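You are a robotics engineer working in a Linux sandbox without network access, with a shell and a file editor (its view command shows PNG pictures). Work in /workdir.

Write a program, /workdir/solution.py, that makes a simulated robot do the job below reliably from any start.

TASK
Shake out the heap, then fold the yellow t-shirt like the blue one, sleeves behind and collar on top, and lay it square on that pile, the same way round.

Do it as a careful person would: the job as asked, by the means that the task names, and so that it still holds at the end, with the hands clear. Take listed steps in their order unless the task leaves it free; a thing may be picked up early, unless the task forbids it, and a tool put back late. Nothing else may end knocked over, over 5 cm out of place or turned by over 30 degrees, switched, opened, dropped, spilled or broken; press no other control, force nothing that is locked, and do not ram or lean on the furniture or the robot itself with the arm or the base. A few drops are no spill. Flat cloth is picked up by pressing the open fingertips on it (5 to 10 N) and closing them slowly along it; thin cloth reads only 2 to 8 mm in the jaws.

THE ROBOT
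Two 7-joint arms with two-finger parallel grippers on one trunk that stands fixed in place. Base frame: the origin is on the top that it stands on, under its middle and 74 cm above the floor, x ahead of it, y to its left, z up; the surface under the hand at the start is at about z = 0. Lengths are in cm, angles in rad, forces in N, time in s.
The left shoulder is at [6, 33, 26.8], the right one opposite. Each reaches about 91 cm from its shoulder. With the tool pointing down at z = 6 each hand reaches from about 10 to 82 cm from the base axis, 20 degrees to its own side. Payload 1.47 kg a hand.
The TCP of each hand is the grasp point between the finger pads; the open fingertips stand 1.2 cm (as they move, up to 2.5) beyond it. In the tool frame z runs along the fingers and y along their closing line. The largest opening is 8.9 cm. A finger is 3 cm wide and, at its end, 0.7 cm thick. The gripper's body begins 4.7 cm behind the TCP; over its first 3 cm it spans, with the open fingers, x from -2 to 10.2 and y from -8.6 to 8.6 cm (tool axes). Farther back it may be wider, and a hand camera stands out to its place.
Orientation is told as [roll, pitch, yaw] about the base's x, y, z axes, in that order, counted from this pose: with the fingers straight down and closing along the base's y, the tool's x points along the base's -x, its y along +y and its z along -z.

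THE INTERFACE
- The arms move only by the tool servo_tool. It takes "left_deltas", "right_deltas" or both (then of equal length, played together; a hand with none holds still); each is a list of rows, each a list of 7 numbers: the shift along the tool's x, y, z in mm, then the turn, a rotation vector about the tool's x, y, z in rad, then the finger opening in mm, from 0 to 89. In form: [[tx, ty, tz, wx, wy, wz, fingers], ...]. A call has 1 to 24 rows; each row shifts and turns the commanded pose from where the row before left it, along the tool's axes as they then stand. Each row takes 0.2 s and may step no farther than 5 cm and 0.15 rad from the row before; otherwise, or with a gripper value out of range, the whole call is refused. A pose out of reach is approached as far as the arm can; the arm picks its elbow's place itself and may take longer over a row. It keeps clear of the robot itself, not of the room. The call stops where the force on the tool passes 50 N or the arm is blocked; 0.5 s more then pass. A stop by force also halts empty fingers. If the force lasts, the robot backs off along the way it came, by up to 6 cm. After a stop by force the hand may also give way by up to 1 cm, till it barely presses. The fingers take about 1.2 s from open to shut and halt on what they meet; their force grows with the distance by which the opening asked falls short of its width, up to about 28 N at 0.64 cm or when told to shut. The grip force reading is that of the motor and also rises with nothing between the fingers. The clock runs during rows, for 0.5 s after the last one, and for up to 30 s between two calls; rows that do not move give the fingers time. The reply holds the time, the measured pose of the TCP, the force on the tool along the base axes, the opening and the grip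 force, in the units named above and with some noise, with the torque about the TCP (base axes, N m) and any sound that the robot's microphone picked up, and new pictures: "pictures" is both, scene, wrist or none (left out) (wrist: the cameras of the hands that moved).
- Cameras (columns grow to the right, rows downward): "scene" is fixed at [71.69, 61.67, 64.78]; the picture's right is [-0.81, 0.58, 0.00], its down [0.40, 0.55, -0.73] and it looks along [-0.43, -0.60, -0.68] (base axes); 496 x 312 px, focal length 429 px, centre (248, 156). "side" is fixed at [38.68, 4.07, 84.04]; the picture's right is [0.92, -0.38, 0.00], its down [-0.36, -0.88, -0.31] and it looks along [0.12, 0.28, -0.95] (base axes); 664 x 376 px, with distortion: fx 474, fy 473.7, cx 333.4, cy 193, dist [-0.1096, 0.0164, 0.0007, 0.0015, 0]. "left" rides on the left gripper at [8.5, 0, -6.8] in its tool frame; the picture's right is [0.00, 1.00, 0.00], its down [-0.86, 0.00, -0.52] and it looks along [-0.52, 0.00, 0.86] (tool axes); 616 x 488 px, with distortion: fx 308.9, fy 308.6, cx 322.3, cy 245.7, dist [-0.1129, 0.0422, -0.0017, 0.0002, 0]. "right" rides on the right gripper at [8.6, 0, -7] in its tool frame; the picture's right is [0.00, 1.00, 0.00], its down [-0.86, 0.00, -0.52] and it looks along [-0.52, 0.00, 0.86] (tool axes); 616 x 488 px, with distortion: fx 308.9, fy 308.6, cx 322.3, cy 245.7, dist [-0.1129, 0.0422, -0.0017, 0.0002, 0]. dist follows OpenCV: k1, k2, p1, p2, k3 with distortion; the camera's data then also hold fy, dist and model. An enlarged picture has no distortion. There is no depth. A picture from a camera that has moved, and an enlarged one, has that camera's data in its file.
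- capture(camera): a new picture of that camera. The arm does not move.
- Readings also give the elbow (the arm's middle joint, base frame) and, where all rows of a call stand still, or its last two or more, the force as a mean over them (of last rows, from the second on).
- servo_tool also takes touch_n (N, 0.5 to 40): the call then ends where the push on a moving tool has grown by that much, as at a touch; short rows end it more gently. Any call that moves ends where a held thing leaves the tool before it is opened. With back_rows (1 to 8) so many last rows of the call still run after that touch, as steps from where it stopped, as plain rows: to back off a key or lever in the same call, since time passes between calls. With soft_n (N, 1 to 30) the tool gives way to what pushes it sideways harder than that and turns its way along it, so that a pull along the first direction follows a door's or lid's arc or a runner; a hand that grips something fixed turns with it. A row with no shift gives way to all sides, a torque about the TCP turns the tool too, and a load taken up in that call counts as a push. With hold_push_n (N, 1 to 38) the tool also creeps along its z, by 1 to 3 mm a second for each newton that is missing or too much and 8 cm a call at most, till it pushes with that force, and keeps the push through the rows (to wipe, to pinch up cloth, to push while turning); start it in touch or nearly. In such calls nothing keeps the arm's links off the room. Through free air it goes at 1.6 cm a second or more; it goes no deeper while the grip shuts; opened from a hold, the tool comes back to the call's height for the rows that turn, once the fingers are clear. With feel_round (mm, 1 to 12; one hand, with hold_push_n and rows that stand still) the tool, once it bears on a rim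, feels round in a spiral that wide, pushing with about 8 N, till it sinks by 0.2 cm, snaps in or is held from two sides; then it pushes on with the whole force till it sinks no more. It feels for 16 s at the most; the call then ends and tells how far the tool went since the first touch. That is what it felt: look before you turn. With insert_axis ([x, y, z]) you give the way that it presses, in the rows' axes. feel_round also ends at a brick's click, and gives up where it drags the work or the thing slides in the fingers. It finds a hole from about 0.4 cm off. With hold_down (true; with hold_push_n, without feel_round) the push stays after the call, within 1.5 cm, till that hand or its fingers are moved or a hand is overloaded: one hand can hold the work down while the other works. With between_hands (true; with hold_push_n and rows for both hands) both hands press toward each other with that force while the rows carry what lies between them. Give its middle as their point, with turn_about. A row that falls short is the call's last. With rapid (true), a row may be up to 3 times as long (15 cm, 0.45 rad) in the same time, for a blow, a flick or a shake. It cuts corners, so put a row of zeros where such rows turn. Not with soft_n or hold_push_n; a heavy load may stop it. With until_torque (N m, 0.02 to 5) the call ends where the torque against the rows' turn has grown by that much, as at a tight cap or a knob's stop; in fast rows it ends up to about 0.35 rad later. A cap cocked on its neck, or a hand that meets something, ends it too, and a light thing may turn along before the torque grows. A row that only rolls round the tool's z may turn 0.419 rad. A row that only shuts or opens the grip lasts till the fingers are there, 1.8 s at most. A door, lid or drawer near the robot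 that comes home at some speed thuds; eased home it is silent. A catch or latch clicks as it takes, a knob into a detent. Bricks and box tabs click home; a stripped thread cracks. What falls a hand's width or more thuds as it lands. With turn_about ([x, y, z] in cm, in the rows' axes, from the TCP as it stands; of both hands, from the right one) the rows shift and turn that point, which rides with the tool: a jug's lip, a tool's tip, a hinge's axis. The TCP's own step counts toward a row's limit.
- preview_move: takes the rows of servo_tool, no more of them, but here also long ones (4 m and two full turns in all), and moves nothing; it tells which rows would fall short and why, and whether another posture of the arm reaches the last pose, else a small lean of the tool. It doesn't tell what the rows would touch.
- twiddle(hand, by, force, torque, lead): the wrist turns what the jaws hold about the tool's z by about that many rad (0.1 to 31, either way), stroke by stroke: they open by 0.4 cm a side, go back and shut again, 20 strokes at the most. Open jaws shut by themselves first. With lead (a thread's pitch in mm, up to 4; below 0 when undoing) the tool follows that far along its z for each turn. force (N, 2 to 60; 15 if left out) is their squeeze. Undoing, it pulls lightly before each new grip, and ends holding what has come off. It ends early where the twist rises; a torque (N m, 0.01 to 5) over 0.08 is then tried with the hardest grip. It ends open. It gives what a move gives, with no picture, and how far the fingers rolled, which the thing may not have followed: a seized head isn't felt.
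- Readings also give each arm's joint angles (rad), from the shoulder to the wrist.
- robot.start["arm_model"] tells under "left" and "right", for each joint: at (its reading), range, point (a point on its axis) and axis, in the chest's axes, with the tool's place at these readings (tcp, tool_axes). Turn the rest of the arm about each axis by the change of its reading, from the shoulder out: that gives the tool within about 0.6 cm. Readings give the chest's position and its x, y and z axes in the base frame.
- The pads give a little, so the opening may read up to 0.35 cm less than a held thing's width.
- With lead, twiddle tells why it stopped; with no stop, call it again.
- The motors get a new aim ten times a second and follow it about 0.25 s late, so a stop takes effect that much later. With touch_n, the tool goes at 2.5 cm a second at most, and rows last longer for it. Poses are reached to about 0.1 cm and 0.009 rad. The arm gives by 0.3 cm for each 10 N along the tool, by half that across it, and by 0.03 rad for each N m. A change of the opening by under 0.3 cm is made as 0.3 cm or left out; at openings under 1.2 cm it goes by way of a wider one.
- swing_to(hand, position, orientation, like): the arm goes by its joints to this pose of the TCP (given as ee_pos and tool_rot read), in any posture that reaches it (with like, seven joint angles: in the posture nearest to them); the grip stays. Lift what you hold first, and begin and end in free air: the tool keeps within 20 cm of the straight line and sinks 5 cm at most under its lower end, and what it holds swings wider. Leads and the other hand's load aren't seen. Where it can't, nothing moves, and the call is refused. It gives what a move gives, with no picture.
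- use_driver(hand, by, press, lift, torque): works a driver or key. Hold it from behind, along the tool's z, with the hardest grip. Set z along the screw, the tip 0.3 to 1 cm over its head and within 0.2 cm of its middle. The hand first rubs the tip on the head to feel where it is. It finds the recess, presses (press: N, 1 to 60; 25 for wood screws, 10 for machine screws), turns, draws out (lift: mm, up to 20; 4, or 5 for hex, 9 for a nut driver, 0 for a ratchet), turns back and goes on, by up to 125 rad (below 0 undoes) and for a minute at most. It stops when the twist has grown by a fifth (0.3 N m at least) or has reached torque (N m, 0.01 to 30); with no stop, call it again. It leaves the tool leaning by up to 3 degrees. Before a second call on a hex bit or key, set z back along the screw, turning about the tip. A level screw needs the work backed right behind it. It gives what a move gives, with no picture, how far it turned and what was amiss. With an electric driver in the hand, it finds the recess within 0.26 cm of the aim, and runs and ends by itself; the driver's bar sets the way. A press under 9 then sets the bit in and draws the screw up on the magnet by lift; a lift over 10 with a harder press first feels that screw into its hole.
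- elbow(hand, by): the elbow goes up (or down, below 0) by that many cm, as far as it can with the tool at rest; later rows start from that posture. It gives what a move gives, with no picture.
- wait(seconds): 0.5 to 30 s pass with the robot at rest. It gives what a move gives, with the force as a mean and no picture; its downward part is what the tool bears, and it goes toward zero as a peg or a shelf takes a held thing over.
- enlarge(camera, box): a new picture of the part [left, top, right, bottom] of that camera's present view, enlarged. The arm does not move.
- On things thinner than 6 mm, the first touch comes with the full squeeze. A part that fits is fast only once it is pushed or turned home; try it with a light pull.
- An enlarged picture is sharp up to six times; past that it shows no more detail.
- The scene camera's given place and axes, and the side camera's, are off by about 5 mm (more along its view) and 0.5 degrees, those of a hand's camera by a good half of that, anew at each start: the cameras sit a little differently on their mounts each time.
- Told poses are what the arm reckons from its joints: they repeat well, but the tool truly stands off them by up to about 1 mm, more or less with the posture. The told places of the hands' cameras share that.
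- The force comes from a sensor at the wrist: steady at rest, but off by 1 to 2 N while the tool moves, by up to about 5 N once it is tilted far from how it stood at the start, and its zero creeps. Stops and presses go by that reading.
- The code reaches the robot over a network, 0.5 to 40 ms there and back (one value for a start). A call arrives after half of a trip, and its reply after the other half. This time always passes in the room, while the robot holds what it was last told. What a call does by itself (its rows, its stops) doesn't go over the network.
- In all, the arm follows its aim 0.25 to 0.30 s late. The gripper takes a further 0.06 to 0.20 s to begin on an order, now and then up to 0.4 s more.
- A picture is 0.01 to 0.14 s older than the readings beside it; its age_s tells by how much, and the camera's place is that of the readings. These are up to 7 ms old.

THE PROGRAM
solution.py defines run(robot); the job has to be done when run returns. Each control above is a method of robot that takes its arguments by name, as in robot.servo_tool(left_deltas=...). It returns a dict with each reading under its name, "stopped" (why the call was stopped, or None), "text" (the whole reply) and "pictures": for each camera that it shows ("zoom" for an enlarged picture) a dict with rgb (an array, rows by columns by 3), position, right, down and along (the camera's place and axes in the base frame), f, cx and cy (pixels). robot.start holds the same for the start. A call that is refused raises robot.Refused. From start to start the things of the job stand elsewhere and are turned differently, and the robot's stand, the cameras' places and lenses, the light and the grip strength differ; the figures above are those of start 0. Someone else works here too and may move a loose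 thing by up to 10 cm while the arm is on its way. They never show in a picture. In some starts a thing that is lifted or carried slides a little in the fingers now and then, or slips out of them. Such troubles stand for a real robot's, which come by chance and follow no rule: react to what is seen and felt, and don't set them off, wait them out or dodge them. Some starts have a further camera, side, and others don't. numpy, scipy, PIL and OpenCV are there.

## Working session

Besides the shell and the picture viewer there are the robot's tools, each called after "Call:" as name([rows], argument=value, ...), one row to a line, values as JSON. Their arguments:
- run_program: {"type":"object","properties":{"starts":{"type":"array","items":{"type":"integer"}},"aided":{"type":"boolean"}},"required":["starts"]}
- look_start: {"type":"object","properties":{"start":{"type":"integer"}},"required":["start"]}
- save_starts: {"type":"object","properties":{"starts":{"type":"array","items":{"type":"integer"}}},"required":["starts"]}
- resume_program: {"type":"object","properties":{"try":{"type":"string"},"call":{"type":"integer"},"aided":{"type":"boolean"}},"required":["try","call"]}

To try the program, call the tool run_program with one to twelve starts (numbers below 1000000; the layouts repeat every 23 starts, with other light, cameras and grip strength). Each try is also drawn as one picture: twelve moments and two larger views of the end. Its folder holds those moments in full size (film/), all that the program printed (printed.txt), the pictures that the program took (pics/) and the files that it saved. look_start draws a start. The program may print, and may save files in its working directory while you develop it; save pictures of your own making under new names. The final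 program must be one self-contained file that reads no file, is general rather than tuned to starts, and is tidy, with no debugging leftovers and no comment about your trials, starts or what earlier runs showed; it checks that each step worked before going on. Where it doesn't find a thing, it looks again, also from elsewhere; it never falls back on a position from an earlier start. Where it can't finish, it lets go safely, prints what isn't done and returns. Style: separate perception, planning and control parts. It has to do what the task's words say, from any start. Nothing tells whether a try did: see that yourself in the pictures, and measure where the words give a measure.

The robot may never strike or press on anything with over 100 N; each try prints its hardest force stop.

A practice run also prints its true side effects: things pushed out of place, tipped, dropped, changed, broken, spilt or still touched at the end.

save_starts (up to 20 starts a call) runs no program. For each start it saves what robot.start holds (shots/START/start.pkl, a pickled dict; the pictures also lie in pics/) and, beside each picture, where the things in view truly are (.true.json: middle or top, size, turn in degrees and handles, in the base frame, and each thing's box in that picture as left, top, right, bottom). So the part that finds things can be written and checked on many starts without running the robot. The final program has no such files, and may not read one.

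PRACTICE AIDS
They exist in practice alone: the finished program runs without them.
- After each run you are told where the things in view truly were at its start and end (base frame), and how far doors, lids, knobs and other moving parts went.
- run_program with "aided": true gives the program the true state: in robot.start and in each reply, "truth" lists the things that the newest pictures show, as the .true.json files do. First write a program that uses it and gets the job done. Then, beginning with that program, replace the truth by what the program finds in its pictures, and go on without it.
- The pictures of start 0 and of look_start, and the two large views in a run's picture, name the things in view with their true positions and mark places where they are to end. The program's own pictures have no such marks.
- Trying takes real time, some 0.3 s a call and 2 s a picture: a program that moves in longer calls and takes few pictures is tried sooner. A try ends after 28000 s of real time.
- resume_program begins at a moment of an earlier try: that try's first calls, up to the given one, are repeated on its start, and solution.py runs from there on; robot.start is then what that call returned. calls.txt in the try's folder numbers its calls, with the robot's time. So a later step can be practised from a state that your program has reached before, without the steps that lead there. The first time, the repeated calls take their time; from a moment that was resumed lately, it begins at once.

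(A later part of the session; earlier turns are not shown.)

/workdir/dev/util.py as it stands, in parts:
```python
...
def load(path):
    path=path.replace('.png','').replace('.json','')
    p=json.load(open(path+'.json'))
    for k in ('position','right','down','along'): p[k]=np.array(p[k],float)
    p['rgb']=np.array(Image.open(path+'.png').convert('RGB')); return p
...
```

```bash
cd /workdir; ls runs/012_start0/pics | head -30; for s in 0 1 2 4 7 9; do grep -v '^     !' runs/012_start$s/log.txt | grep -E "^pile|STOP" | cut -c1-300; done; grep -A3 "STOP" runs/012_start0/log.txt | cut -c1-600; python3 - <<'E'
import cv2,numpy as np,glob
fs=sorted(glob.glob('/workdir/runs/012_start0/pics/*right*.png'))[:3]
print(fs)
ims=[cv2.imread(f) for f in fs]
cv2.imwrite('/workdir/view/a.png',np.hstack(ims))
E
```

```text
000_left.json
000_left.png
000_right.json
000_right.png
000_scene.json
000_scene.png
000_side.json
000_side.png
005_left.json
005_left.png
008_right.json
008_right.png
011_right.json
011_right.png
015_right.json
015_right.png
017_left.json
017_left.png
034_left.json
034_left.png
049_left.json
049_left.png
062_left.json
062_left.png
073_left.json
073_left.png
083_left.json
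083_left.png
092_left.json
092_left.png
pile [26.62, -49.04] [0.99, -0.14] 20.81 17.27 4.23 wall 71.2 [36.7, 0.0]
#19 servo 12 {'touch_n': 2.5} t=43.5 w=252 l p 29.3,24.9,38.0 F 0.0,-2.5,-0.7 w 0.20 g 28 q 0.6,-0.8,-0.2,2.2,-0.1,1.7,0.4 | r p 29.7,-24.8,38.2 F 0.0,2.6,-0.3 w 0.24 g 28 q 0.2,-0.7,0.1,2.2,0.0,1.7,0.9 STOP stopped in row 10 (left hand): the force on the tool changed by as much as was asked; the co
#30 servo 4 {'touch_n': 2.5} t=72.2 w=467 l p 29.7,14.2,44.7 F 0.4,-1.6,-0.4 w 0.27 g 27 q 1.2,-0.5,-0.3,1.9,-0.2,1.8,-0.7 | r p 30.0,-14.2,44.8 F -0.1,2.0,-0.4 w 0.32 g 28 q 0.7,-0.5,-0.0,1.9,-0.0,1.8,-0.9 STOP stopped in row 4 (left hand): the force on the tool changed by as much as was asked; the
#41 servo 14 {'touch_n': 2.5} t=101.5 w=699 l p 26.9,25.3,5.2 F -0.2,-1.7,0.0 w 0.24 g 28 q 1.0,-0.6,-0.8,3.0,-0.7,0.7,0.8 | r p 27.6,-23.2,5.0 F -0.1,1.7,-0.3 w 0.32 g 28 q 0.5,-0.4,-0.1,3.1,-0.1,0.5,0.5 STOP stopped in row 13 (left hand): the force on the tool changed by as much as was asked; the 
#80 servo 13  t=213.8 w=2059 l p 31.8,-42.2,10.6 F -0.8,-0.3,0.0 w 0.53 g 28 q 1.2,1.1,-0.1,0.8,0.6,0.9,-0.8 | r p 29.8,-56.0,10.2 F 0.0,0.7,-0.2 w 0.53 g 28 q -1.2,-0.0,0.5,2.4,-0.1,1.0,1.1 STOP stopped in row 13 (right hand): the force on the tool passed its limit at 50 N (the readings are from af
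pile [27.31, -50.27] [0.99, 0.16] 20.84 17.25 4.02 wall 71.6 [37.1, 0.0]
#19 servo 12 {'touch_n': 2.5} t=41.5 w=238 l p 30.1,25.0,38.2 F 0.2,-3.2,0.2 w 0.20 g 28 q 0.6,-0.7,-0.1,2.2,-0.1,1.7,0.4 | r p 30.0,-25.3,38.3 F -0.3,2.7,-0.7 w 0.24 g 28 q 0.4,-0.7,-0.0,2.2,-0.0,1.7,0.9 STOP stopped in row 11 (left hand): the force on the tool changed by as much as was asked; the 
#30 servo 4 {'touch_n': 2.5} t=70.7 w=464 l p 30.2,14.7,44.7 F 0.0,-2.9,0.1 w 0.27 g 28 q 1.0,-0.5,-0.3,1.9,-0.1,1.8,-0.8 | r p 30.1,-14.8,44.7 F -0.1,2.5,-0.5 w 0.27 g 28 q 1.0,-0.5,-0.2,1.9,-0.1,1.8,-0.8 STOP stopped in row 4 (right hand): the force on the tool changed by as much as was asked; the
#42 servo 12 {'touch_n': 2.5} t=101.1 w=685 l p 28.4,24.8,5.1 F 0.1,-2.9,0.3 w 0.20 g 28 q 0.8,-0.5,-0.7,3.0,-0.6,0.6,0.7 | r p 27.1,-24.2,5.2 F 0.4,1.7,-0.2 w 0.24 g 28 q 0.2,-0.5,0.3,3.0,0.2,0.6,0.2 STOP stopped in row 12 (right hand): the force on the tool changed by as much as was asked; the com
#76 servo 13  t=197.0 w=1885 l p 30.9,-41.3,9.0 F 0.4,-2.0,0.8 w 0.44 g 28 q 1.0,1.1,0.4,0.9,-0.0,0.8,-0.3 | r p 33.5,-57.9,10.7 F -0.5,1.5,-0.2 w 0.71 g 23 q -1.0,-0.0,0.3,2.4,-0.2,0.9,1.0 STOP stopped in row 13 (right hand): the force on the tool passed its limit at 50 N (the readings are from aft
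pile [28.35, -48.83] [1.0, 0.02] 21.05 17.48 4.16 wall 71.8 [37.3, 0.0]
#20 servo 12 {'touch_n': 2.5} t=44.0 w=306 l p 30.2,24.9,37.5 F 0.1,-2.1,-0.5 w 0.25 g 28 q 0.5,-0.7,-0.1,2.2,-0.1,1.7,0.4 | r p 30.5,-25.0,39.0 F -0.1,2.1,0.0 w 0.25 g 28 q 0.6,-0.7,-0.2,2.2,-0.1,1.7,0.7 STOP stopped in row 10 (left hand): the force on the tool changed by as much as was asked; the 
#43 servo 12 {'touch_n': 2.5} t=110.9 w=893 l p 27.2,23.9,5.2 F 0.1,-2.1,0.0 w 0.35 g 4 q 0.9,-0.5,-0.7,3.0,-0.6,0.6,0.8 | r p 28.9,-25.3,5.2 F 0.2,2.0,0.0 w 0.25 g 28 q 0.3,-0.4,0.0,3.0,0.0,0.5,0.3 STOP stopped in row 11 (right hand): the force on the tool changed by as much as was asked; the comma
#77 servo 15  t=203.1 w=1965 l p 31.1,-40.3,10.3 F 0.3,0.2,-0.7 w 0.40 g 28 q 1.1,1.0,0.3,0.9,-0.1,0.8,-0.3 | r p 33.4,-56.4,10.4 F -0.1,-0.4,-0.2 w 0.40 g 28 q -0.9,-0.1,0.1,2.6,0.1,0.8,0.7 STOP stopped in row 15 (right hand): the force on the tool passed its limit at 50 N (the readings are from af
pile [32.37, -45.03] [1.0, 0.08] 20.75 17.2 4.31 wall 76.6 [37.5, 0.0]
#20 servo 12 {'touch_n': 2.5} t=41.9 w=276 l p 30.2,25.6,37.7 F -0.1,-2.7,-0.4 w 0.20 g 22 q 0.8,-0.8,-0.3,2.2,-0.2,1.7,0.6 | r p 30.5,-25.4,38.6 F -0.2,2.2,-0.2 w 0.20 g 22 q -0.3,-0.8,0.3,2.2,0.2,1.7,-0.0 STOP stopped in row 12 (right hand): the force on the tool changed by as much as was asked; t
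#42 servo 11 {'touch_n': 2.5} t=103.4 w=785 l p 26.8,23.1,5.3 F 0.1,-1.7,-0.2 w 0.29 g 22 q 1.2,-0.6,-1.0,3.0,-0.8,0.8,1.0 | r p 29.2,-24.3,5.1 F 0.1,1.4,0.1 w 0.29 g 22 q 0.1,-0.4,0.4,3.0,0.3,0.5,0.1 STOP stopped in row 9 (right hand): the force on the tool changed by as much as was asked; the comm
#77 servo 14  t=193.9 w=1935 l p 35.8,-37.0,10.5 F 1.5,1.9,-0.9 w 0.68 g 16 q 1.1,1.0,-0.1,0.9,0.6,1.0,-0.7 | r p 37.6,-51.1,10.8 F -0.5,2.9,0.6 w 0.53 g 16 q -0.9,0.1,0.4,2.3,-0.1,1.1,1.1 STOP stopped in row 14 (right hand): the force on the tool passed its limit at 50 N (the readings are from afte
pile [28.66, -49.54] [1.0, 0.02] 20.88 17.28 4.18 wall 71.4 [36.9, 0.0]
#20 servo 11 {'touch_n': 2.5} t=44.2 w=264 l p 29.6,25.2,37.8 F 0.0,-2.6,-0.1 w 0.19 g 28 q 0.6,-0.8,-0.2,2.2,-0.1,1.7,0.5 | r p 30.2,-25.2,38.5 F -0.1,2.5,-0.4 w 0.19 g 28 q 0.1,-0.7,0.1,2.2,0.1,1.7,0.8 STOP stopped in row 10 (left hand): the force on the tool changed by as much as was asked; the c
#42 servo 13 {'touch_n': 2.5} t=111.5 w=851 l p 26.6,25.6,5.2 F -0.2,-2.1,0.0 w 0.24 g 28 q 1.0,-0.6,-0.9,3.0,-0.7,0.8,0.8 | r p 26.5,-22.7,5.1 F 0.4,1.7,-0.1 w 0.31 g 4 q 0.5,-0.5,-0.1,3.1,-0.0,0.5,0.5 STOP stopped in row 12 (left hand): the force on the tool changed by as much as was asked; the co
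#85 servo 14  t=230.8 w=2304 l p 32.6,-41.8,10.0 F 0.1,-1.0,0.2 w 0.60 g 17 q 1.1,1.1,0.1,0.9,0.5,0.8,-0.7 | r p 33.6,-56.0,10.3 F -0.9,0.2,0.5 w 0.60 g 14 q -0.7,0.0,0.1,2.4,-0.1,1.0,1.0 STOP stopped in row 14 (right hand): the force on the tool passed its limit at 50 N (the readings are from after
pile [26.57, -48.66] [0.99, -0.13] 20.81 17.19 4.35 wall 72.0 [37.5, 0.0]
#20 servo 11 {'touch_n': 2.5} t=48.4 w=334 l p 30.6,24.8,38.3 F 0.0,-2.3,-0.7 w 0.20 g 28 q 0.5,-0.7,-0.1,2.2,-0.1,1.7,0.4 | r p 30.1,-25.1,37.8 F 0.3,2.4,-0.1 w 0.23 g 28 q 0.6,-0.7,-0.1,2.2,-0.1,1.7,1.0 STOP stopped in row 10 (left hand): the force on the tool changed by as much as was asked; the 
#44 servo 12 {'touch_n': 2.5} t=113.3 w=882 l p 28.4,24.4,5.1 F 0.1,-2.4,-0.1 w 0.26 g 28 q 0.8,-0.5,-0.6,3.0,-0.5,0.6,0.7 | r p 28.8,-24.0,5.1 F 0.2,2.3,-0.1 w 0.26 g 28 q 0.1,-0.4,0.3,3.0,0.2,0.5,0.2 STOP stopped in row 11 (left hand): the force on the tool changed by as much as was asked; the com
#85 servo 16  t=227.4 w=2354 l p 33.1,-41.4,9.9 F 0.9,0.6,0.2 w 0.43 g 28 q 0.9,1.1,0.4,0.9,0.1,0.8,-0.7 | r p 31.6,-55.8,10.1 F -4.3,5.6,1.7 w 0.43 g 28 q -1.1,0.0,0.4,2.4,-0.1,1.0,1.1 STOP stopped in row 16 (right hand): the force on the tool passed its limit at 50 N (the readings are from after t
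#19 servo 12 {'touch_n': 2.5} t=43.5 w=252 l p 29.3,24.9,38.0 F 0.0,-2.5,-0.7 w 0.20 g 28 q 0.6,-0.8,-0.2,2.2,-0.1,1.7,0.4 | r p 29.7,-24.8,38.2 F 0.0,2.6,-0.3 w 0.24 g 28 q 0.2,-0.7,0.1,2.2,0.0,1.7,0.9 STOP stopped in row 10 (left hand): the force on the tool changed by as much as was asked; the commanded pose now l
     ! left joints allow a turn about the tool's z of: [5.061, -4.538]
     ! right joints allow a turn about the tool's z of: [3.84, -5.76]
     ! stopped in row 10 (left hand): the force on the tool changed by as much as was asked; the commanded pose now lies on the row's line, as far along as the tool got
--
#30 servo 4 {'touch_n': 2.5} t=72.2 w=467 l p 29.7,14.2,44.7 F 0.4,-1.6,-0.4 w 0.27 g 27 q 1.2,-0.5,-0.3,1.9,-0.2,1.8,-0.7 | r p 30.0,-14.2,44.8 F -0.1,2.0,-0.4 w 0.32 g 28 q 0.7,-0.5,-0.0,1.9,-0.0,1.8,-0.9 STOP stopped in row 4 (left hand): the force on the tool changed by as much as was asked; the commanded pose now li
     ! left joints allow a turn about the tool's z of: [3.491, -5.411]
     ! right joints allow a turn about the tool's z of: [5.411, -3.491]
     ! stopped in row 4 (left hand): the force on the tool changed by as much as was asked; the commanded pose now lies on the row's line, as far along as the tool got
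--
#41 servo 14 {'touch_n': 2.5} t=101.5 w=699 l p 26.9,25.3,5.2 F -0.2,-1.7,0.0 w 0.24 g 28 q 1.0,-0.6,-0.8,3.0,-0.7,0.7,0.8 | r p 27.6,-23.2,5.0 F -0.1,1.7,-0.3 w 0.32 g 28 q 0.5,-0.4,-0.1,3.1,-0.1,0.5,0.5 STOP stopped in row 13 (left hand): the force on the tool changed by as much as was asked; the commanded pose now l
     ! left joints allow a turn about the tool's z of: [4.189, -2.967]
     ! right joints allow a turn about the tool's z of: [2.967, -4.189]
     ! stopped in row 13 (left hand): the force on the tool changed by as much as was asked; the commanded pose now lies on the row's line, as far along as the tool got
--
#80 servo 13  t=213.8 w=2059 l p 31.8,-42.2,10.6 F -0.8,-0.3,0.0 w 0.53 g 28 q 1.2,1.1,-0.1,0.8,0.6,0.9,-0.8 | r p 29.8,-56.0,10.2 F 0.0,0.7,-0.2 w 0.53 g 28 q -1.2,-0.0,0.5,2.4,-0.1,1.0,1.1 STOP stopped in row 13 (right hand): the force on the tool passed its limit at 50 N (the readings are from after th
     ! left joints allow a turn about the tool's z of: [2.443, -4.014]
     ! right joints allow a turn about the tool's z of: [1.92, -4.014]
     ! stops so far: 1, the hardest at 50 N
['/workdir/runs/012_start0/pics/000_right.png', '/workdir/runs/012_start0/pics/008_right.png', '/workdir/runs/012_start0/pics/011_right.png']
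```

View /workdir/view/a.png

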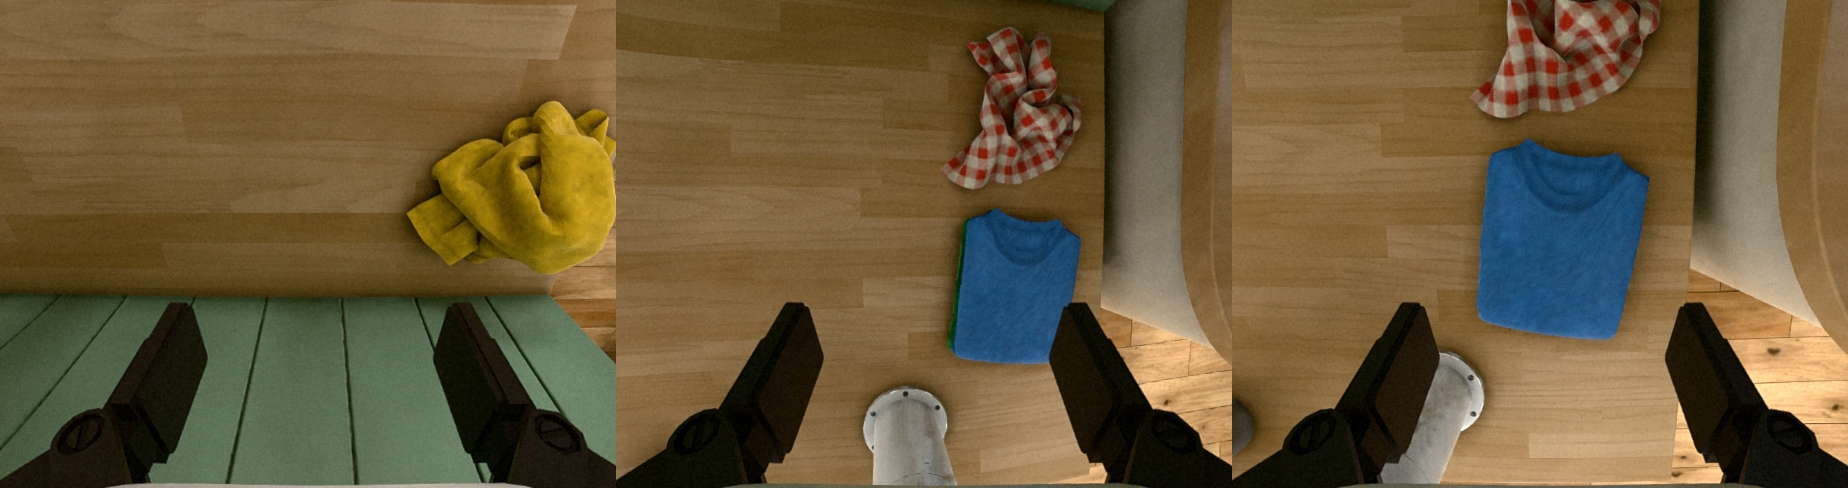

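```bash
cd /workdir; cat dev/lib.py; cat > /tmp/tri.py <<'E'
import sys,json,glob,cv2,numpy as np
sys.path.insert(0,'/workdir/dev')
def ray(j,u,v):
    K=np.array([[j['f'],0,j['cx']],[0,j.get('fy',j['f']),j['cy']],[0,0,1]])
    p=cv2.undistortPoints(np.array([[[u,v]]],float),K,np.array(j['dist']))[0,0]
    d=np.array(j['along'])+p[0]*np.array(j['right'])+p[1]*np.array(j['down'])
    return np.array(j['position']),d
a=json.load(open('/workdir/runs/012_start0/pics/008_right.json'));b=json.load(open('/workdir/runs/012_start0/pics/011_right.json'))
print(a)
for nm,(u1,v1),(u2,v2) in (("top edge",(1184-616,180),(1777-1232,160)),("table edge",(1104-616,200),(1697-1232,200))):
    p,d=ray(a,u1,v1);q,e=ray(b,u2,v2)
    A=np.array([d[1:],-e[1:]]).T; t=np.linalg.solve(A,(q-p)[1:]); print(nm,p+t[0]*d,q+t[1]*e)
E
python3 /tmp/tri.py; python3 - <<'E'
import cv2,numpy as np,glob
ims=[]
for s in (1,2,3,4,5,6,8,10):
    fs=sorted(glob.glob('/workdir/runs/012_start%d/pics/*right*.png'%s))[1]
    ims.append(cv2.resize(cv2.imread(fs),None,fx=.7,fy=.7))
cv2.imwrite('/workdir/view/a.png',np.vstack([np.hstack(ims[:4]),np.hstack(ims[4:])]))
E
```

```text
import glob,pickle,re,os,cv2,numpy as np,sys
G={'__name__':'sol'}
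exec(compile(''.join(open(f).read() for f in sorted(glob.glob('/workdir/src/*.py'))),'sol','exec'),G)
globals().update({k:v for k,v in G.items() if not k.startswith('__')})
def views(pat,height=0.5):
    fs=sorted(glob.glob('/workdir/runs/'+pat+'.pkl'),key=lambda f:(f.split('/')[-2][:3],int(re.findall(r'start(\d+)',f)[0]),f))
    for f in fs:
        pic,g,truth=pickle.load(open(f,'rb'))[:3]
        yield f.split('/')[-2].replace('_start','/')+' '+f.split('/')[-1][1:-4],TopView(pic,height,g and Pose(*g)),truth
def canvas(v):
    im=np.clip(v.rgb,0,255).astype(np.uint8)[...,::-1].copy(); im[~v.seen]//=3; return im
def line(im,pts,c=(255,0,255),closed=False): cv2.polylines(im,[(to_cells(np.array(pts)[:,:2])*8).round().astype(np.int32)],closed,c,1,cv2.LINE_AA,3)
def dot(im,p,c=(0,0,255)): cv2.circle(im,tuple(int(x) for x in to_cells(np.array(p[:2]))),4,c,2)
def crop(im,c,r,name,size=320):
    u,v=to_cells(np.array(c)); n=int(2*r/CELL)
    o=cv2.resize(cv2.getRectSubPix(im,(n,n),(float(u),float(v))),(size,size),interpolation=cv2.INTER_AREA if n>size else cv2.INTER_CUBIC)
    for k,t in enumerate(name.split('\n')): cv2.putText(o,t,(3,13+15*k),0,0.45,(255,255,255),1)
    return o
def montage(ims,out='a'):
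    c=max(1,1600//ims[0].shape[1]); ims=list(ims)
    while len(ims)%c: ims.append(ims[0]*0)
    cv2.imwrite('/workdir/view/'+out+'.png',np.vstack([np.hstack(ims[i:i+c]) for i in range(0,len(ims),c)]))
{'position': [36.01, -29.94, 44.12], 'right': [-0.006, -0.9834, 0.1815], 'down': [-0.9979, 0.0176, 0.0625], 'along': [-0.0646, -0.1807, -0.9814], 'f': 308.9, 'cx': 322.3, 'cy': 245.7, 'fy': 308.6, 'dist': [-0.1129, 0.0422, -0.0017, 0.0002, 0], 'model': 'radial', 'age_s': 0.034}
top edge [ 41.65518357 -66.96212011  13.48244381] [ 34.99164627 -66.96212011  13.48244381]
table edge [ 40.3162767  -67.20664508  -1.44354153] [ 31.91095065 -67.20664508  -1.44354153]
```

View /workdir/view/a.png

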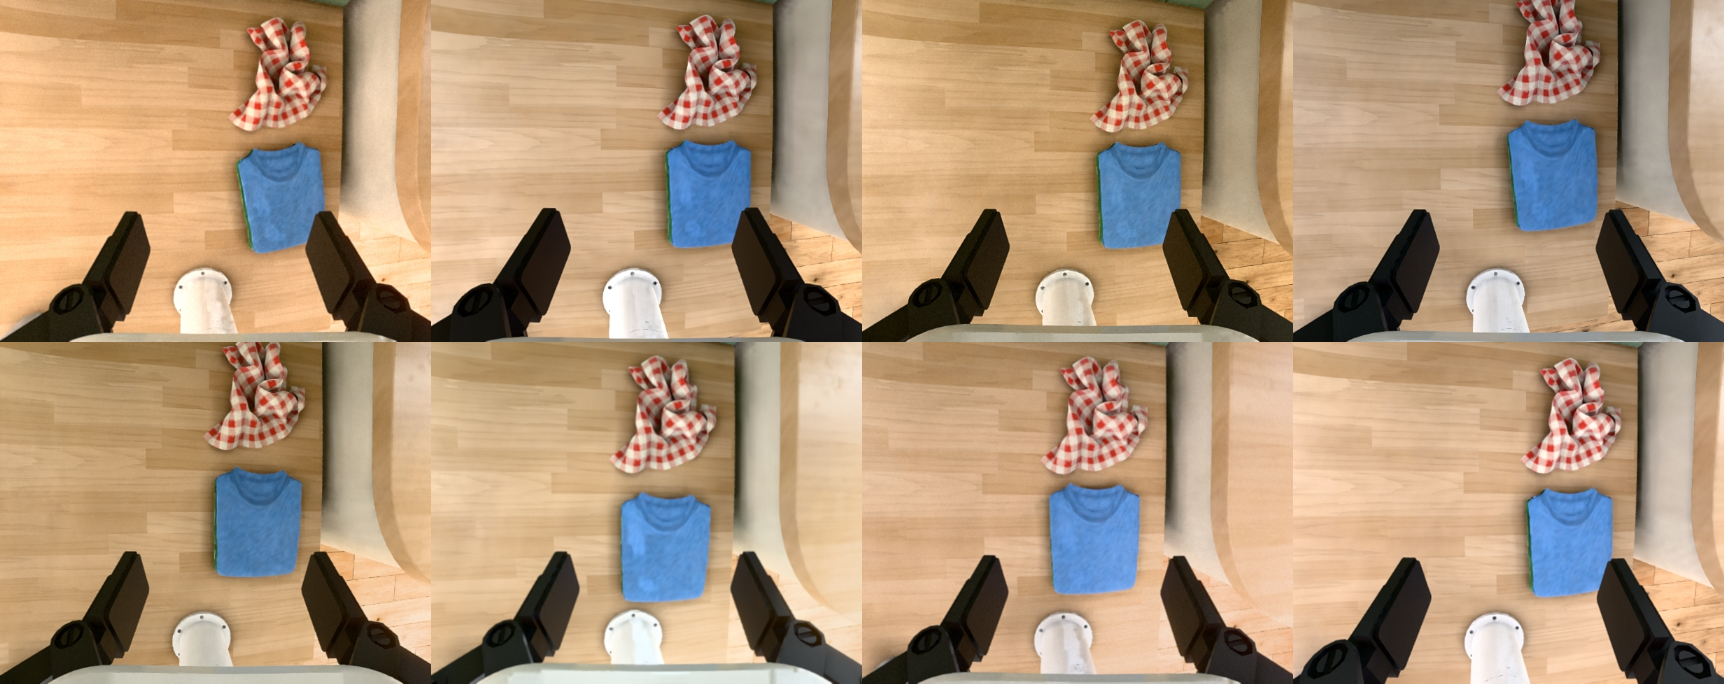

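```bash
cd /workdir; cat dev/zoom.py; ls runs/011_start4/*.png runs/011_start10/*.png runs/012_start4/*.png| xargs -n20; grep -E "look|final" runs/011_start4/log.txt | tail -5 | cut -c1-200;  grep -E "look|final" runs/011_start10/log.txt | tail -5 | cut -c1-200
```

```text
"""python3 dev/zoom.py size radius 'RUN/start/view[@x,y]' ...  raw picture crops with the pinches that follow"""
import sys,ast; sys.path.insert(0,'/workdir/dev')
from lib import *
size,r=int(sys.argv[1]),float(sys.argv[2]); ims=[]
def fine(pic,c,r,size,h=0.5):
    g=np.linspace(r,-r,size); P=np.dstack([np.repeat((c[0]+g)[:,None],size,1),np.repeat((c[1]+g)[None],size,0),np.full((size,size),h)])
    return cv2.remap(pic['rgb'],project(pic,P).astype(np.float32),None,cv2.INTER_CUBIC)[...,::-1].copy()
for a in sys.argv[3:]:
    a,_,c=a.partition('@'); run,st,k=a.split('/')
    d=glob.glob(f'/workdir/runs/{run}_start{st}')[0]; f=glob.glob(f'{d}/v{int(k):02d}_*.pkl')[0]
    pic,g,truth=pickle.load(open(f,'rb'))[:3]
    if c: c=np.array([float(v) for v in c.split(',')])
    else:
        o=find_shirt(TopView(pic,0.5,g and Pose(*g))).outline; c=(o.min(0)+o.max(0))/2
    im=fine(pic,c,r,size); px=lambda p:tuple(int(v) for v in ((c[1]+r-p[1])*size/2/r,(c[0]+r-p[0])*size/2/r))
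    L=open(d+'/log.txt').read().split(f'== look {int(k)} ')[1].split('== look')[0]
    for m in re.finditer(r'== pinch (\w+) (\[.*?\]) (\[.*?\])',L):
        e,i=np.array(ast.literal_eval(m[2])),np.array(ast.literal_eval(m[3])); cv2.arrowedLine(im,px(e),px(e+2.5*i),(0,0,255),1,cv2.LINE_AA)
    if truth:
        for t,m in zip('HHSSN',truth['own_corners']+[truth['neck']]): cv2.circle(im,px(m),3,(255,0,0),-1)
    cv2.putText(im,a,(3,13),0,0.45,(255,255,255),1); ims.append(im)
montage(ims)
runs/011_start10/film.png runs/011_start10/v01_look.png runs/011_start10/v02_look.png runs/011_start10/v03_look.png runs/011_start10/v04_look.png runs/011_start10/v05_look.png runs/011_start10/v06_look.png runs/011_start10/v07_look.png runs/011_start4/film.png runs/011_start4/v01_look.png runs/011_start4/v02_look.png runs/011_start4/v03_look.png runs/011_start4/v04_look.png runs/011_start4/v05_look.png runs/011_start4/v06_look.png runs/011_start4/v07_look.png runs/012_start4/film.png runs/012_start4/v01_look.png runs/012_start4/v02_look.png runs/012_start4/v03_look.png
runs/012_start4/v04_look.png runs/012_start4/v05_look.png runs/012_start4/v06_look.png runs/012_start4/v07_look.png
== look 4 area 1039.84 print 0.0 w 24.63 l 42.8 m 2.79 rise [-1.0, -0.03] hem [59.38, 5.83]
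== look 5 area 730.28 print 0.0 w 17.62 l 41.96 m 6.45 rise [1.0, 0.03] hem [17.47, -1.43]
== look 6 area 377.92 print 43.36 w 20.62 l 18.62 m 5.03 rise [-0.03, 1.0] hem [50.54, -10.28]
== look 7 area 370.76 print 46.48 w 20.71 l 18.57 m 6.44 rise [0.03, 1.0] hem [30.89, -54.05]
final [-1.34, 0.34] -0.11 21.2 18.27 0.27 2.31
== look 4 area 1069.76 print 0.0 w 28.98 l 41.13 m 3.82 rise [0.96, -0.29] hem [20.26, 9.05]
== look 5 area 822.56 print 0.0 w 42.15 l 20.99 m 8.39 rise [-0.08, 1.0] hem [40.26, -9.44]
== look 6 area 447.24 print 38.28 w 22.91 l 20.28 m 5.19 rise [-1.0, 0.04] hem [60.8, -0.53]
== look 7 area 377.24 print 40.56 w 21.27 l 18.69 m 9.16 rise [-0.11, -0.99] hem [26.17, -38.45]
final [-1.68, 1.25] -0.05 22.11 18.1 0.88 3.08
```

```bash
cd /workdir; python3 dev/zoom.py 400 16 011/4/6 011/4/7 011/10/6 011/10/7 012/4/7 012/1/7 012/9/7 012/7/7 012/5/7 012/11/7 012/0/7 012/2/7 2>&1 | tail -3
```

```text
(no output)
```

View /workdir/view/a.png

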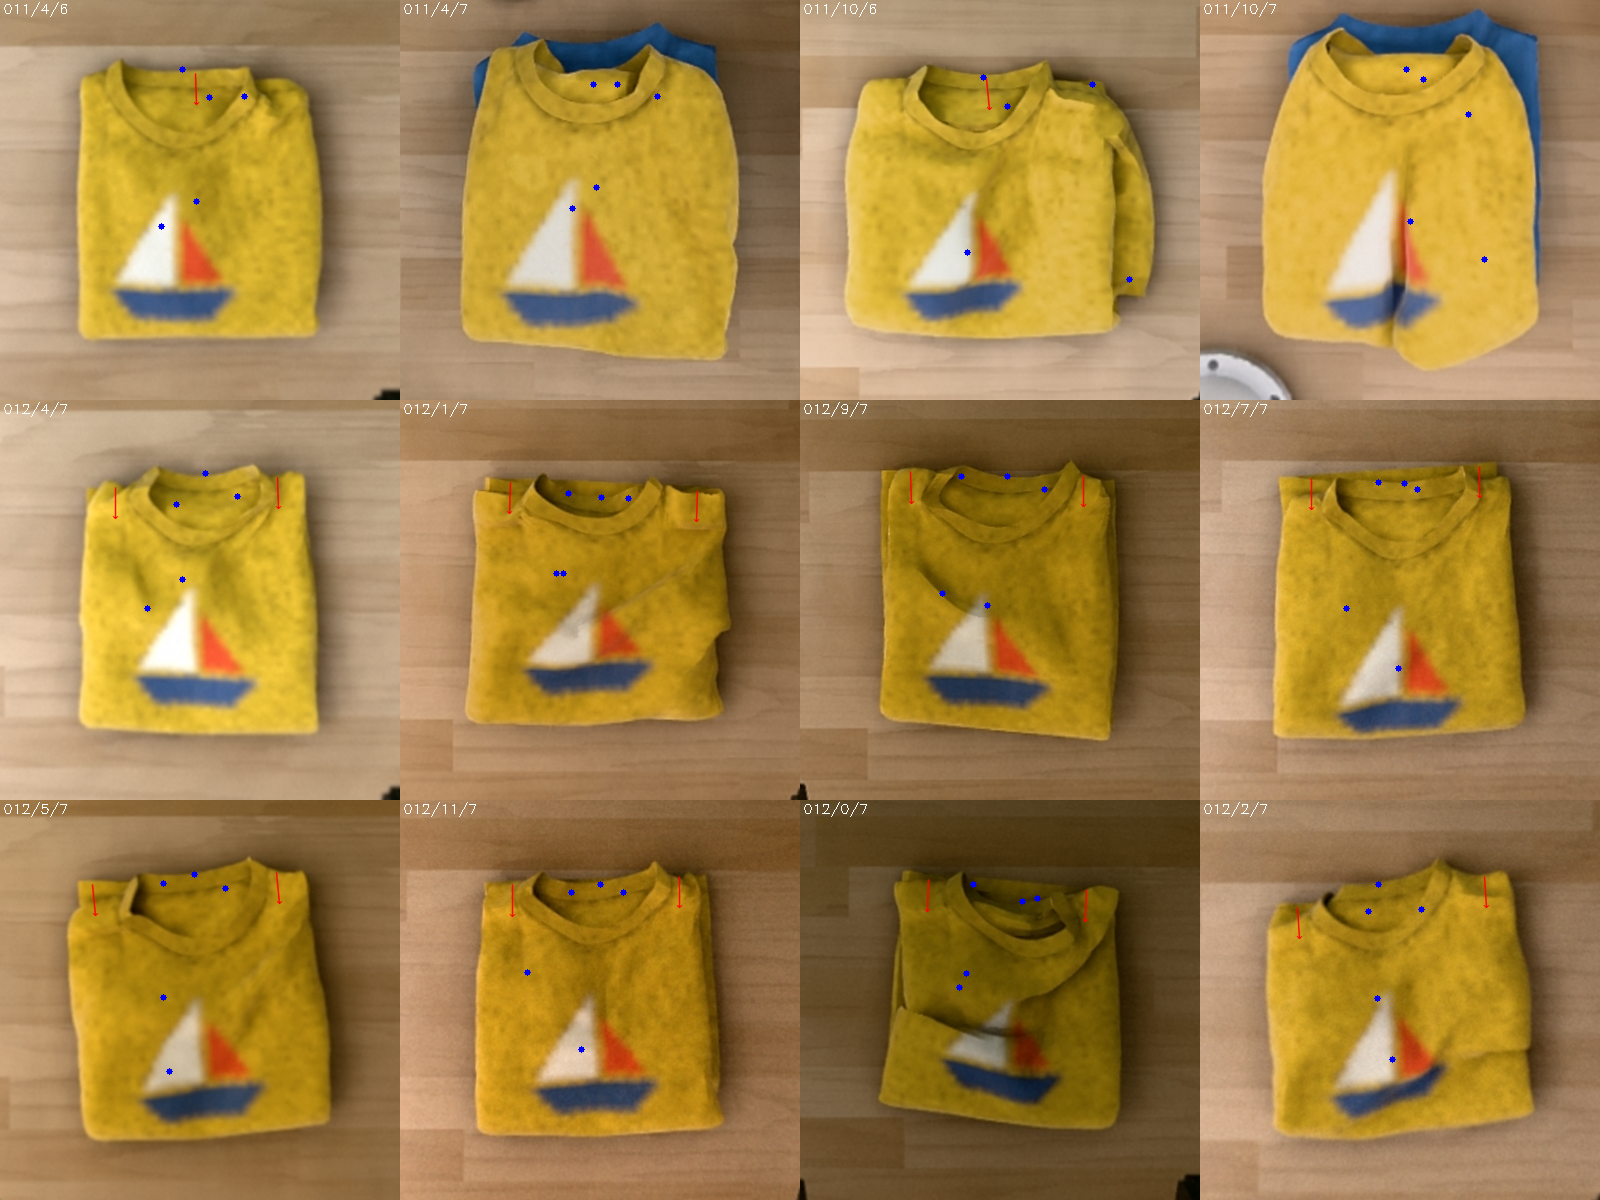

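```bash
cd /workdir; python3 - <<'E'
import cv2,numpy as np
ims=[]
for s in (1,4,7,9,5,11,6,8):
    f=cv2.imread('/workdir/runs/012_start%d/film.png'%s)
    a=f[600:830,0:400]; b=f[600:1000,700:1215]
    ims.append(np.vstack([cv2.resize(a,(450,259)),cv2.resize(b,(450,350))]))
cv2.imwrite('/workdir/view/a.png',np.vstack([np.hstack(ims[:4]),np.hstack(ims[4:])]))
E
for s in 5 6 8 10 11; do grep -E "^pile" runs/012_start$s/log.txt; grep -v "joints allow\|mean force" runs/012_start$s/log.txt | tail -7 | cut -c1-330; done
```

```text
pile [31.21, -44.46] [1.0, -0.03] 20.61 17.11 4.05 wall 76.6 [37.5, 0.0]
     ! left hand out of reach, approached as far as the arm can: row 1 (row 1: the arm would meet the other arm; short by 0.4 cm and 0.0 rad)
#93 servo 14  t=250.8 w=2646 l p 20.5,-36.1,25.5 F -0.2,-0.6,-0.7 w 0.44 g 28 q 1.3,0.6,0.1,1.3,0.1,0.9,-0.3 | r p 21.5,-51.6,23.6 F -0.4,1.0,-0.5 w 0.53 g 22 q -1.1,-0.8,0.1,2.6,0.1,1.4,0.6 
     ! left hand out of reach, approached as far as the arm can: row 1 (row 1: the arm would meet the other arm; short by 1.8 cm and 0.0 rad)
#94 servo 13  t=251.6 w=2657 l p 20.7,-36.0,25.2 F 0.0,-1.3,-0.9 w 0.44 g 28 q 1.3,0.6,0.1,1.3,0.1,0.9,-0.3 | r p 22.6,-51.6,22.3 F -0.8,1.8,0.3 w 0.53 g 22 q -1.1,-0.7,0.1,2.6,0.2,1.3,0.6 
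     ! left hand out of reach, approached as far as the arm can: row 1 (row 1: the arm would meet the other arm; short by 3.2 cm and 0.0 rad)
== trouble in stack an arm cannot follow its path
TROUBLE an arm cannot follow its path
pile [25.98, -39.35] [1.0, -0.03] 20.61 17.05 4.0 wall 71.2 [36.7, 3.65]
     ! left hand out of reach, approached as far as the arm can: row 3 (row 3: the arm would meet the other arm; short by 1.1 cm and 0.0 rad)
#111 servo 2  t=296.9 w=2913 l p 22.2,-31.7,25.9 F -0.4,-0.8,-0.4 w 0.52 g 22 q 1.2,0.5,-0.1,1.4,0.5,1.1,-0.6 | r p 18.7,-46.3,25.6 F 0.5,-0.2,-0.5 w 0.59 g 9 q -1.2,-0.9,0.4,2.6,0.1,1.6,0.6 
     ! left hand out of reach, approached as far as the arm can: row 1 (row 1: the arm would meet the other arm; short by 3.9 cm and 0.0 rad)
#112 servo 1  t=297.6 w=2924 l p 22.0,-31.7,25.8 F -0.9,-1.6,-0.4 w 0.52 g 22 q 1.2,0.5,-0.1,1.4,0.5,1.1,-0.6 | r p 16.0,-46.1,25.7 F 1.4,0.8,0.0 w 0.59 g 9 q -1.2,-0.9,0.3,2.6,0.0,1.7,0.6 
     ! left hand out of reach, approached as far as the arm can: row 1 (row 1: the arm would meet the other arm; short by 4.8 cm and 0.0 rad)
== trouble in stack an arm cannot follow its path
TROUBLE an arm cannot follow its path
pile [27.9, -39.1] [1.0, 0.0] 20.6 17.0 4.01 wall 71.4 [36.9, 3.9]
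     ! left hand out of reach, approached as far as the arm can: row 4 (row 4: the arm would meet the other arm; short by 1.5 cm and 0.0 rad)
#92 servo 2  t=237.1 w=2323 l p 19.4,-31.2,26.8 F 0.5,-0.4,-0.5 w 0.47 g 27 q 1.2,0.4,0.2,1.6,0.0,0.9,-0.2 | r p 19.7,-46.4,26.5 F -0.3,0.3,-0.3 w 0.47 g 27 q -0.3,-1.1,-0.3,2.6,-0.2,1.6,1.1 
     ! left hand out of reach, approached as far as the arm can: row 1 (row 1: the arm would meet the other arm; short by 0.7 cm and 0.0 rad)
#93 servo 1  t=237.9 w=2338 l p 18.1,-31.4,26.8 F -0.2,-0.4,-1.1 w 0.47 g 27 q 1.2,0.4,0.2,1.6,-0.0,0.9,-0.2 | r p 17.3,-46.4,26.6 F -0.5,0.3,-0.4 w 0.47 g 26 q -0.3,-1.2,-0.4,2.7,-0.3,1.6,1.1 
     ! left hand out of reach, approached as far as the arm can: row 1 (row 1: the arm would meet the other arm; short by 2.2 cm and 0.0 rad)
== trouble in stack an arm cannot follow its path
TROUBLE an arm cannot follow its path
pile [27.1, -48.53] [1.0, 0.04] 21.14 17.6 4.32 wall 72.0 [37.5, 0.0]
     ! left hand out of reach, approached as far as the arm can: row 7 (row 7: the arm would meet the other arm; short by 0.6 cm and 0.0 rad)
#76 servo 1  t=202.0 w=1998 l p 19.0,-40.8,27.6 F -0.1,0.4,0.5 w 0.53 g 28 q 1.2,0.7,0.1,1.0,0.4,1.0,-0.4 | r p 16.7,-56.3,27.3 F 0.5,0.5,-0.1 w 0.72 g 19 q -2.5,1.3,2.3,2.3,-0.8,2.2,1.6 
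     ! left hand out of reach, approached as far as the arm can: row 1 (row 1: the arm would meet the other arm; short by 3.1 cm and 0.035 rad)
#77 servo 1  t=202.8 w=2012 l p 18.8,-40.8,27.5 F -0.2,0.3,0.2 w 0.53 g 28 q 1.2,0.7,0.1,1.0,0.4,1.0,-0.4 | r p 16.8,-56.4,27.3 F 0.4,0.7,-0.4 w 0.72 g 20 q -2.5,1.3,2.3,2.3,-0.8,2.2,1.6 
     ! left hand out of reach, approached as far as the arm can: row 1 (row 1: the arm would meet the other arm; short by 2.9 cm and 0.035 rad)
== trouble in stack an arm cannot follow its path
TROUBLE an arm cannot follow its path
pile [25.23, -48.68] [0.99, -0.12] 20.52 16.97 4.2 wall 71.8 [37.3, 0.0]
     ! left hand out of reach, approached as far as the arm can: row 1 (row 1: the arm would meet the other arm; short by 1.4 cm and 0.0 rad)
#94 servo 13  t=246.5 w=2591 l p 16.1,-39.9,26.3 F -0.6,0.3,-0.1 w 0.43 g 28 q 1.2,0.7,0.3,1.1,-0.1,1.0,-0.2 | r p 15.0,-54.4,23.3 F -0.1,0.6,0.0 w 0.65 g 22 q -1.1,-0.8,-0.0,2.7,0.0,1.4,0.5 
     ! left hand out of reach, approached as far as the arm can: row 1 (row 1: the arm would meet the other arm; short by 2.8 cm and 0.017 rad)
#95 servo 12  t=247.3 w=2602 l p 16.2,-39.9,26.1 F -0.5,-0.3,-0.4 w 0.43 g 28 q 1.2,0.7,0.3,1.1,-0.1,1.0,-0.2 | r p 16.1,-54.6,22.2 F -0.3,0.8,0.2 w 0.65 g 22 q -1.1,-0.8,-0.0,2.7,0.0,1.3,0.5 
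     ! left hand out of reach, approached as far as the arm can: row 1 (row 1: the arm would meet the other arm; short by 4.1 cm and 0.017 rad)
== trouble in stack an arm cannot follow its path
TROUBLE an arm cannot follow its path
```

View /workdir/view/a.png

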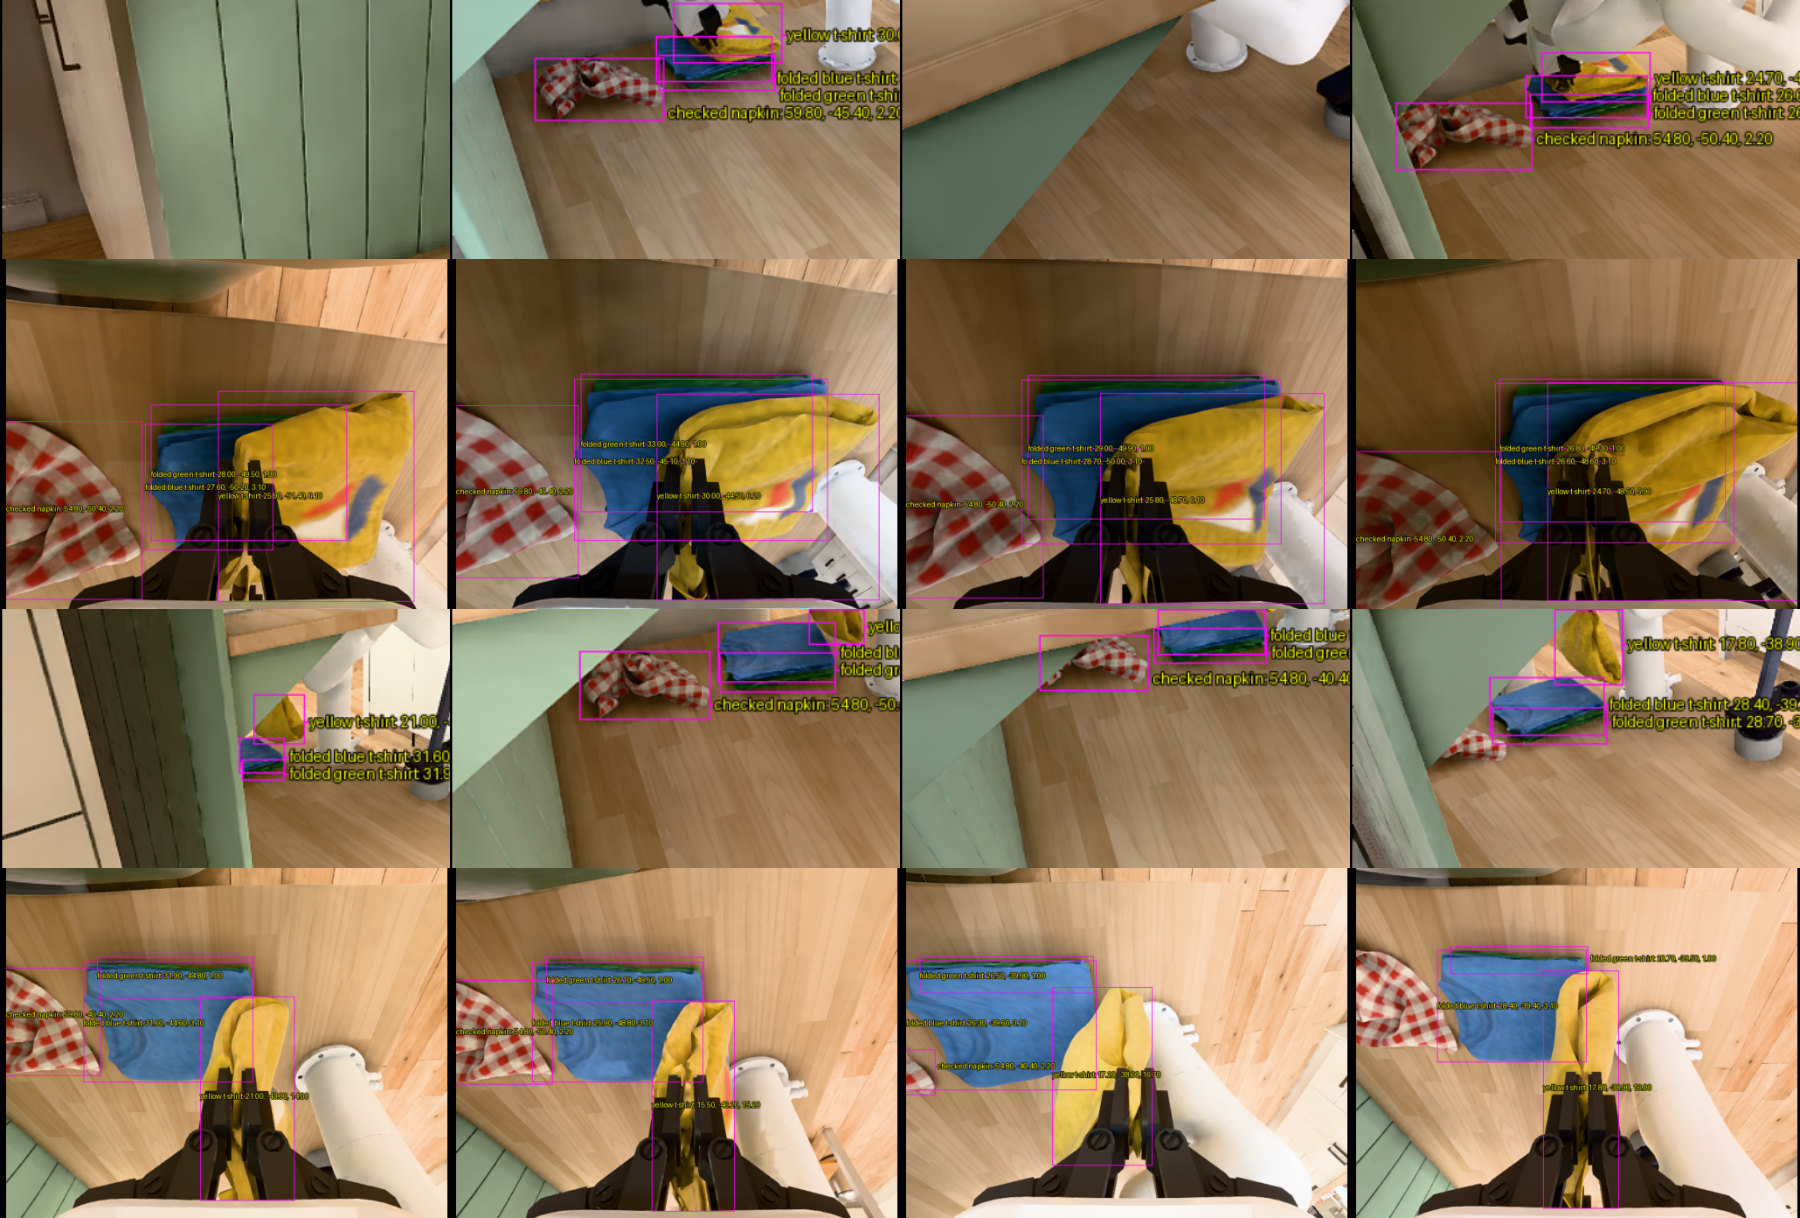

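```bash
cd /workdir; python3 - <<'E'
import json,glob
for s in range(23):
    seen={}
    for f in glob.glob('shots/%d/pics/*.true.json'%s):
        for t in json.load(open(f))['things']: seen[t['name']]=t
    b=seen.get('folded blue t-shirt'); print(s,b and {k:v for k,v in b.items() if k!='box' and k!='name'}, seen.get('checked napkin',{}).get('centre'))
E
python3 dev/zoom.py 400 29 012/0/3 012/0/4 012/0/5 012/0/6 012/1/3 012/1/4 012/1/5 012/1/6 012/7/3 012/7/4 012/7/5 012/7/6 012/4/3 012/4/4 012/4/5 012/4/6 2>&1 | tail -3
```

```text
0 None None
1 None None
2 None None
3 None None
4 None None
5 None None
6 None None
7 None None
8 None None
9 None None
10 None None
11 None None
12 None None
13 None None
14 None None
15 None None
16 None None
17 None None
18 None None
19 None None
20 None None
21 None None
22 None None
```

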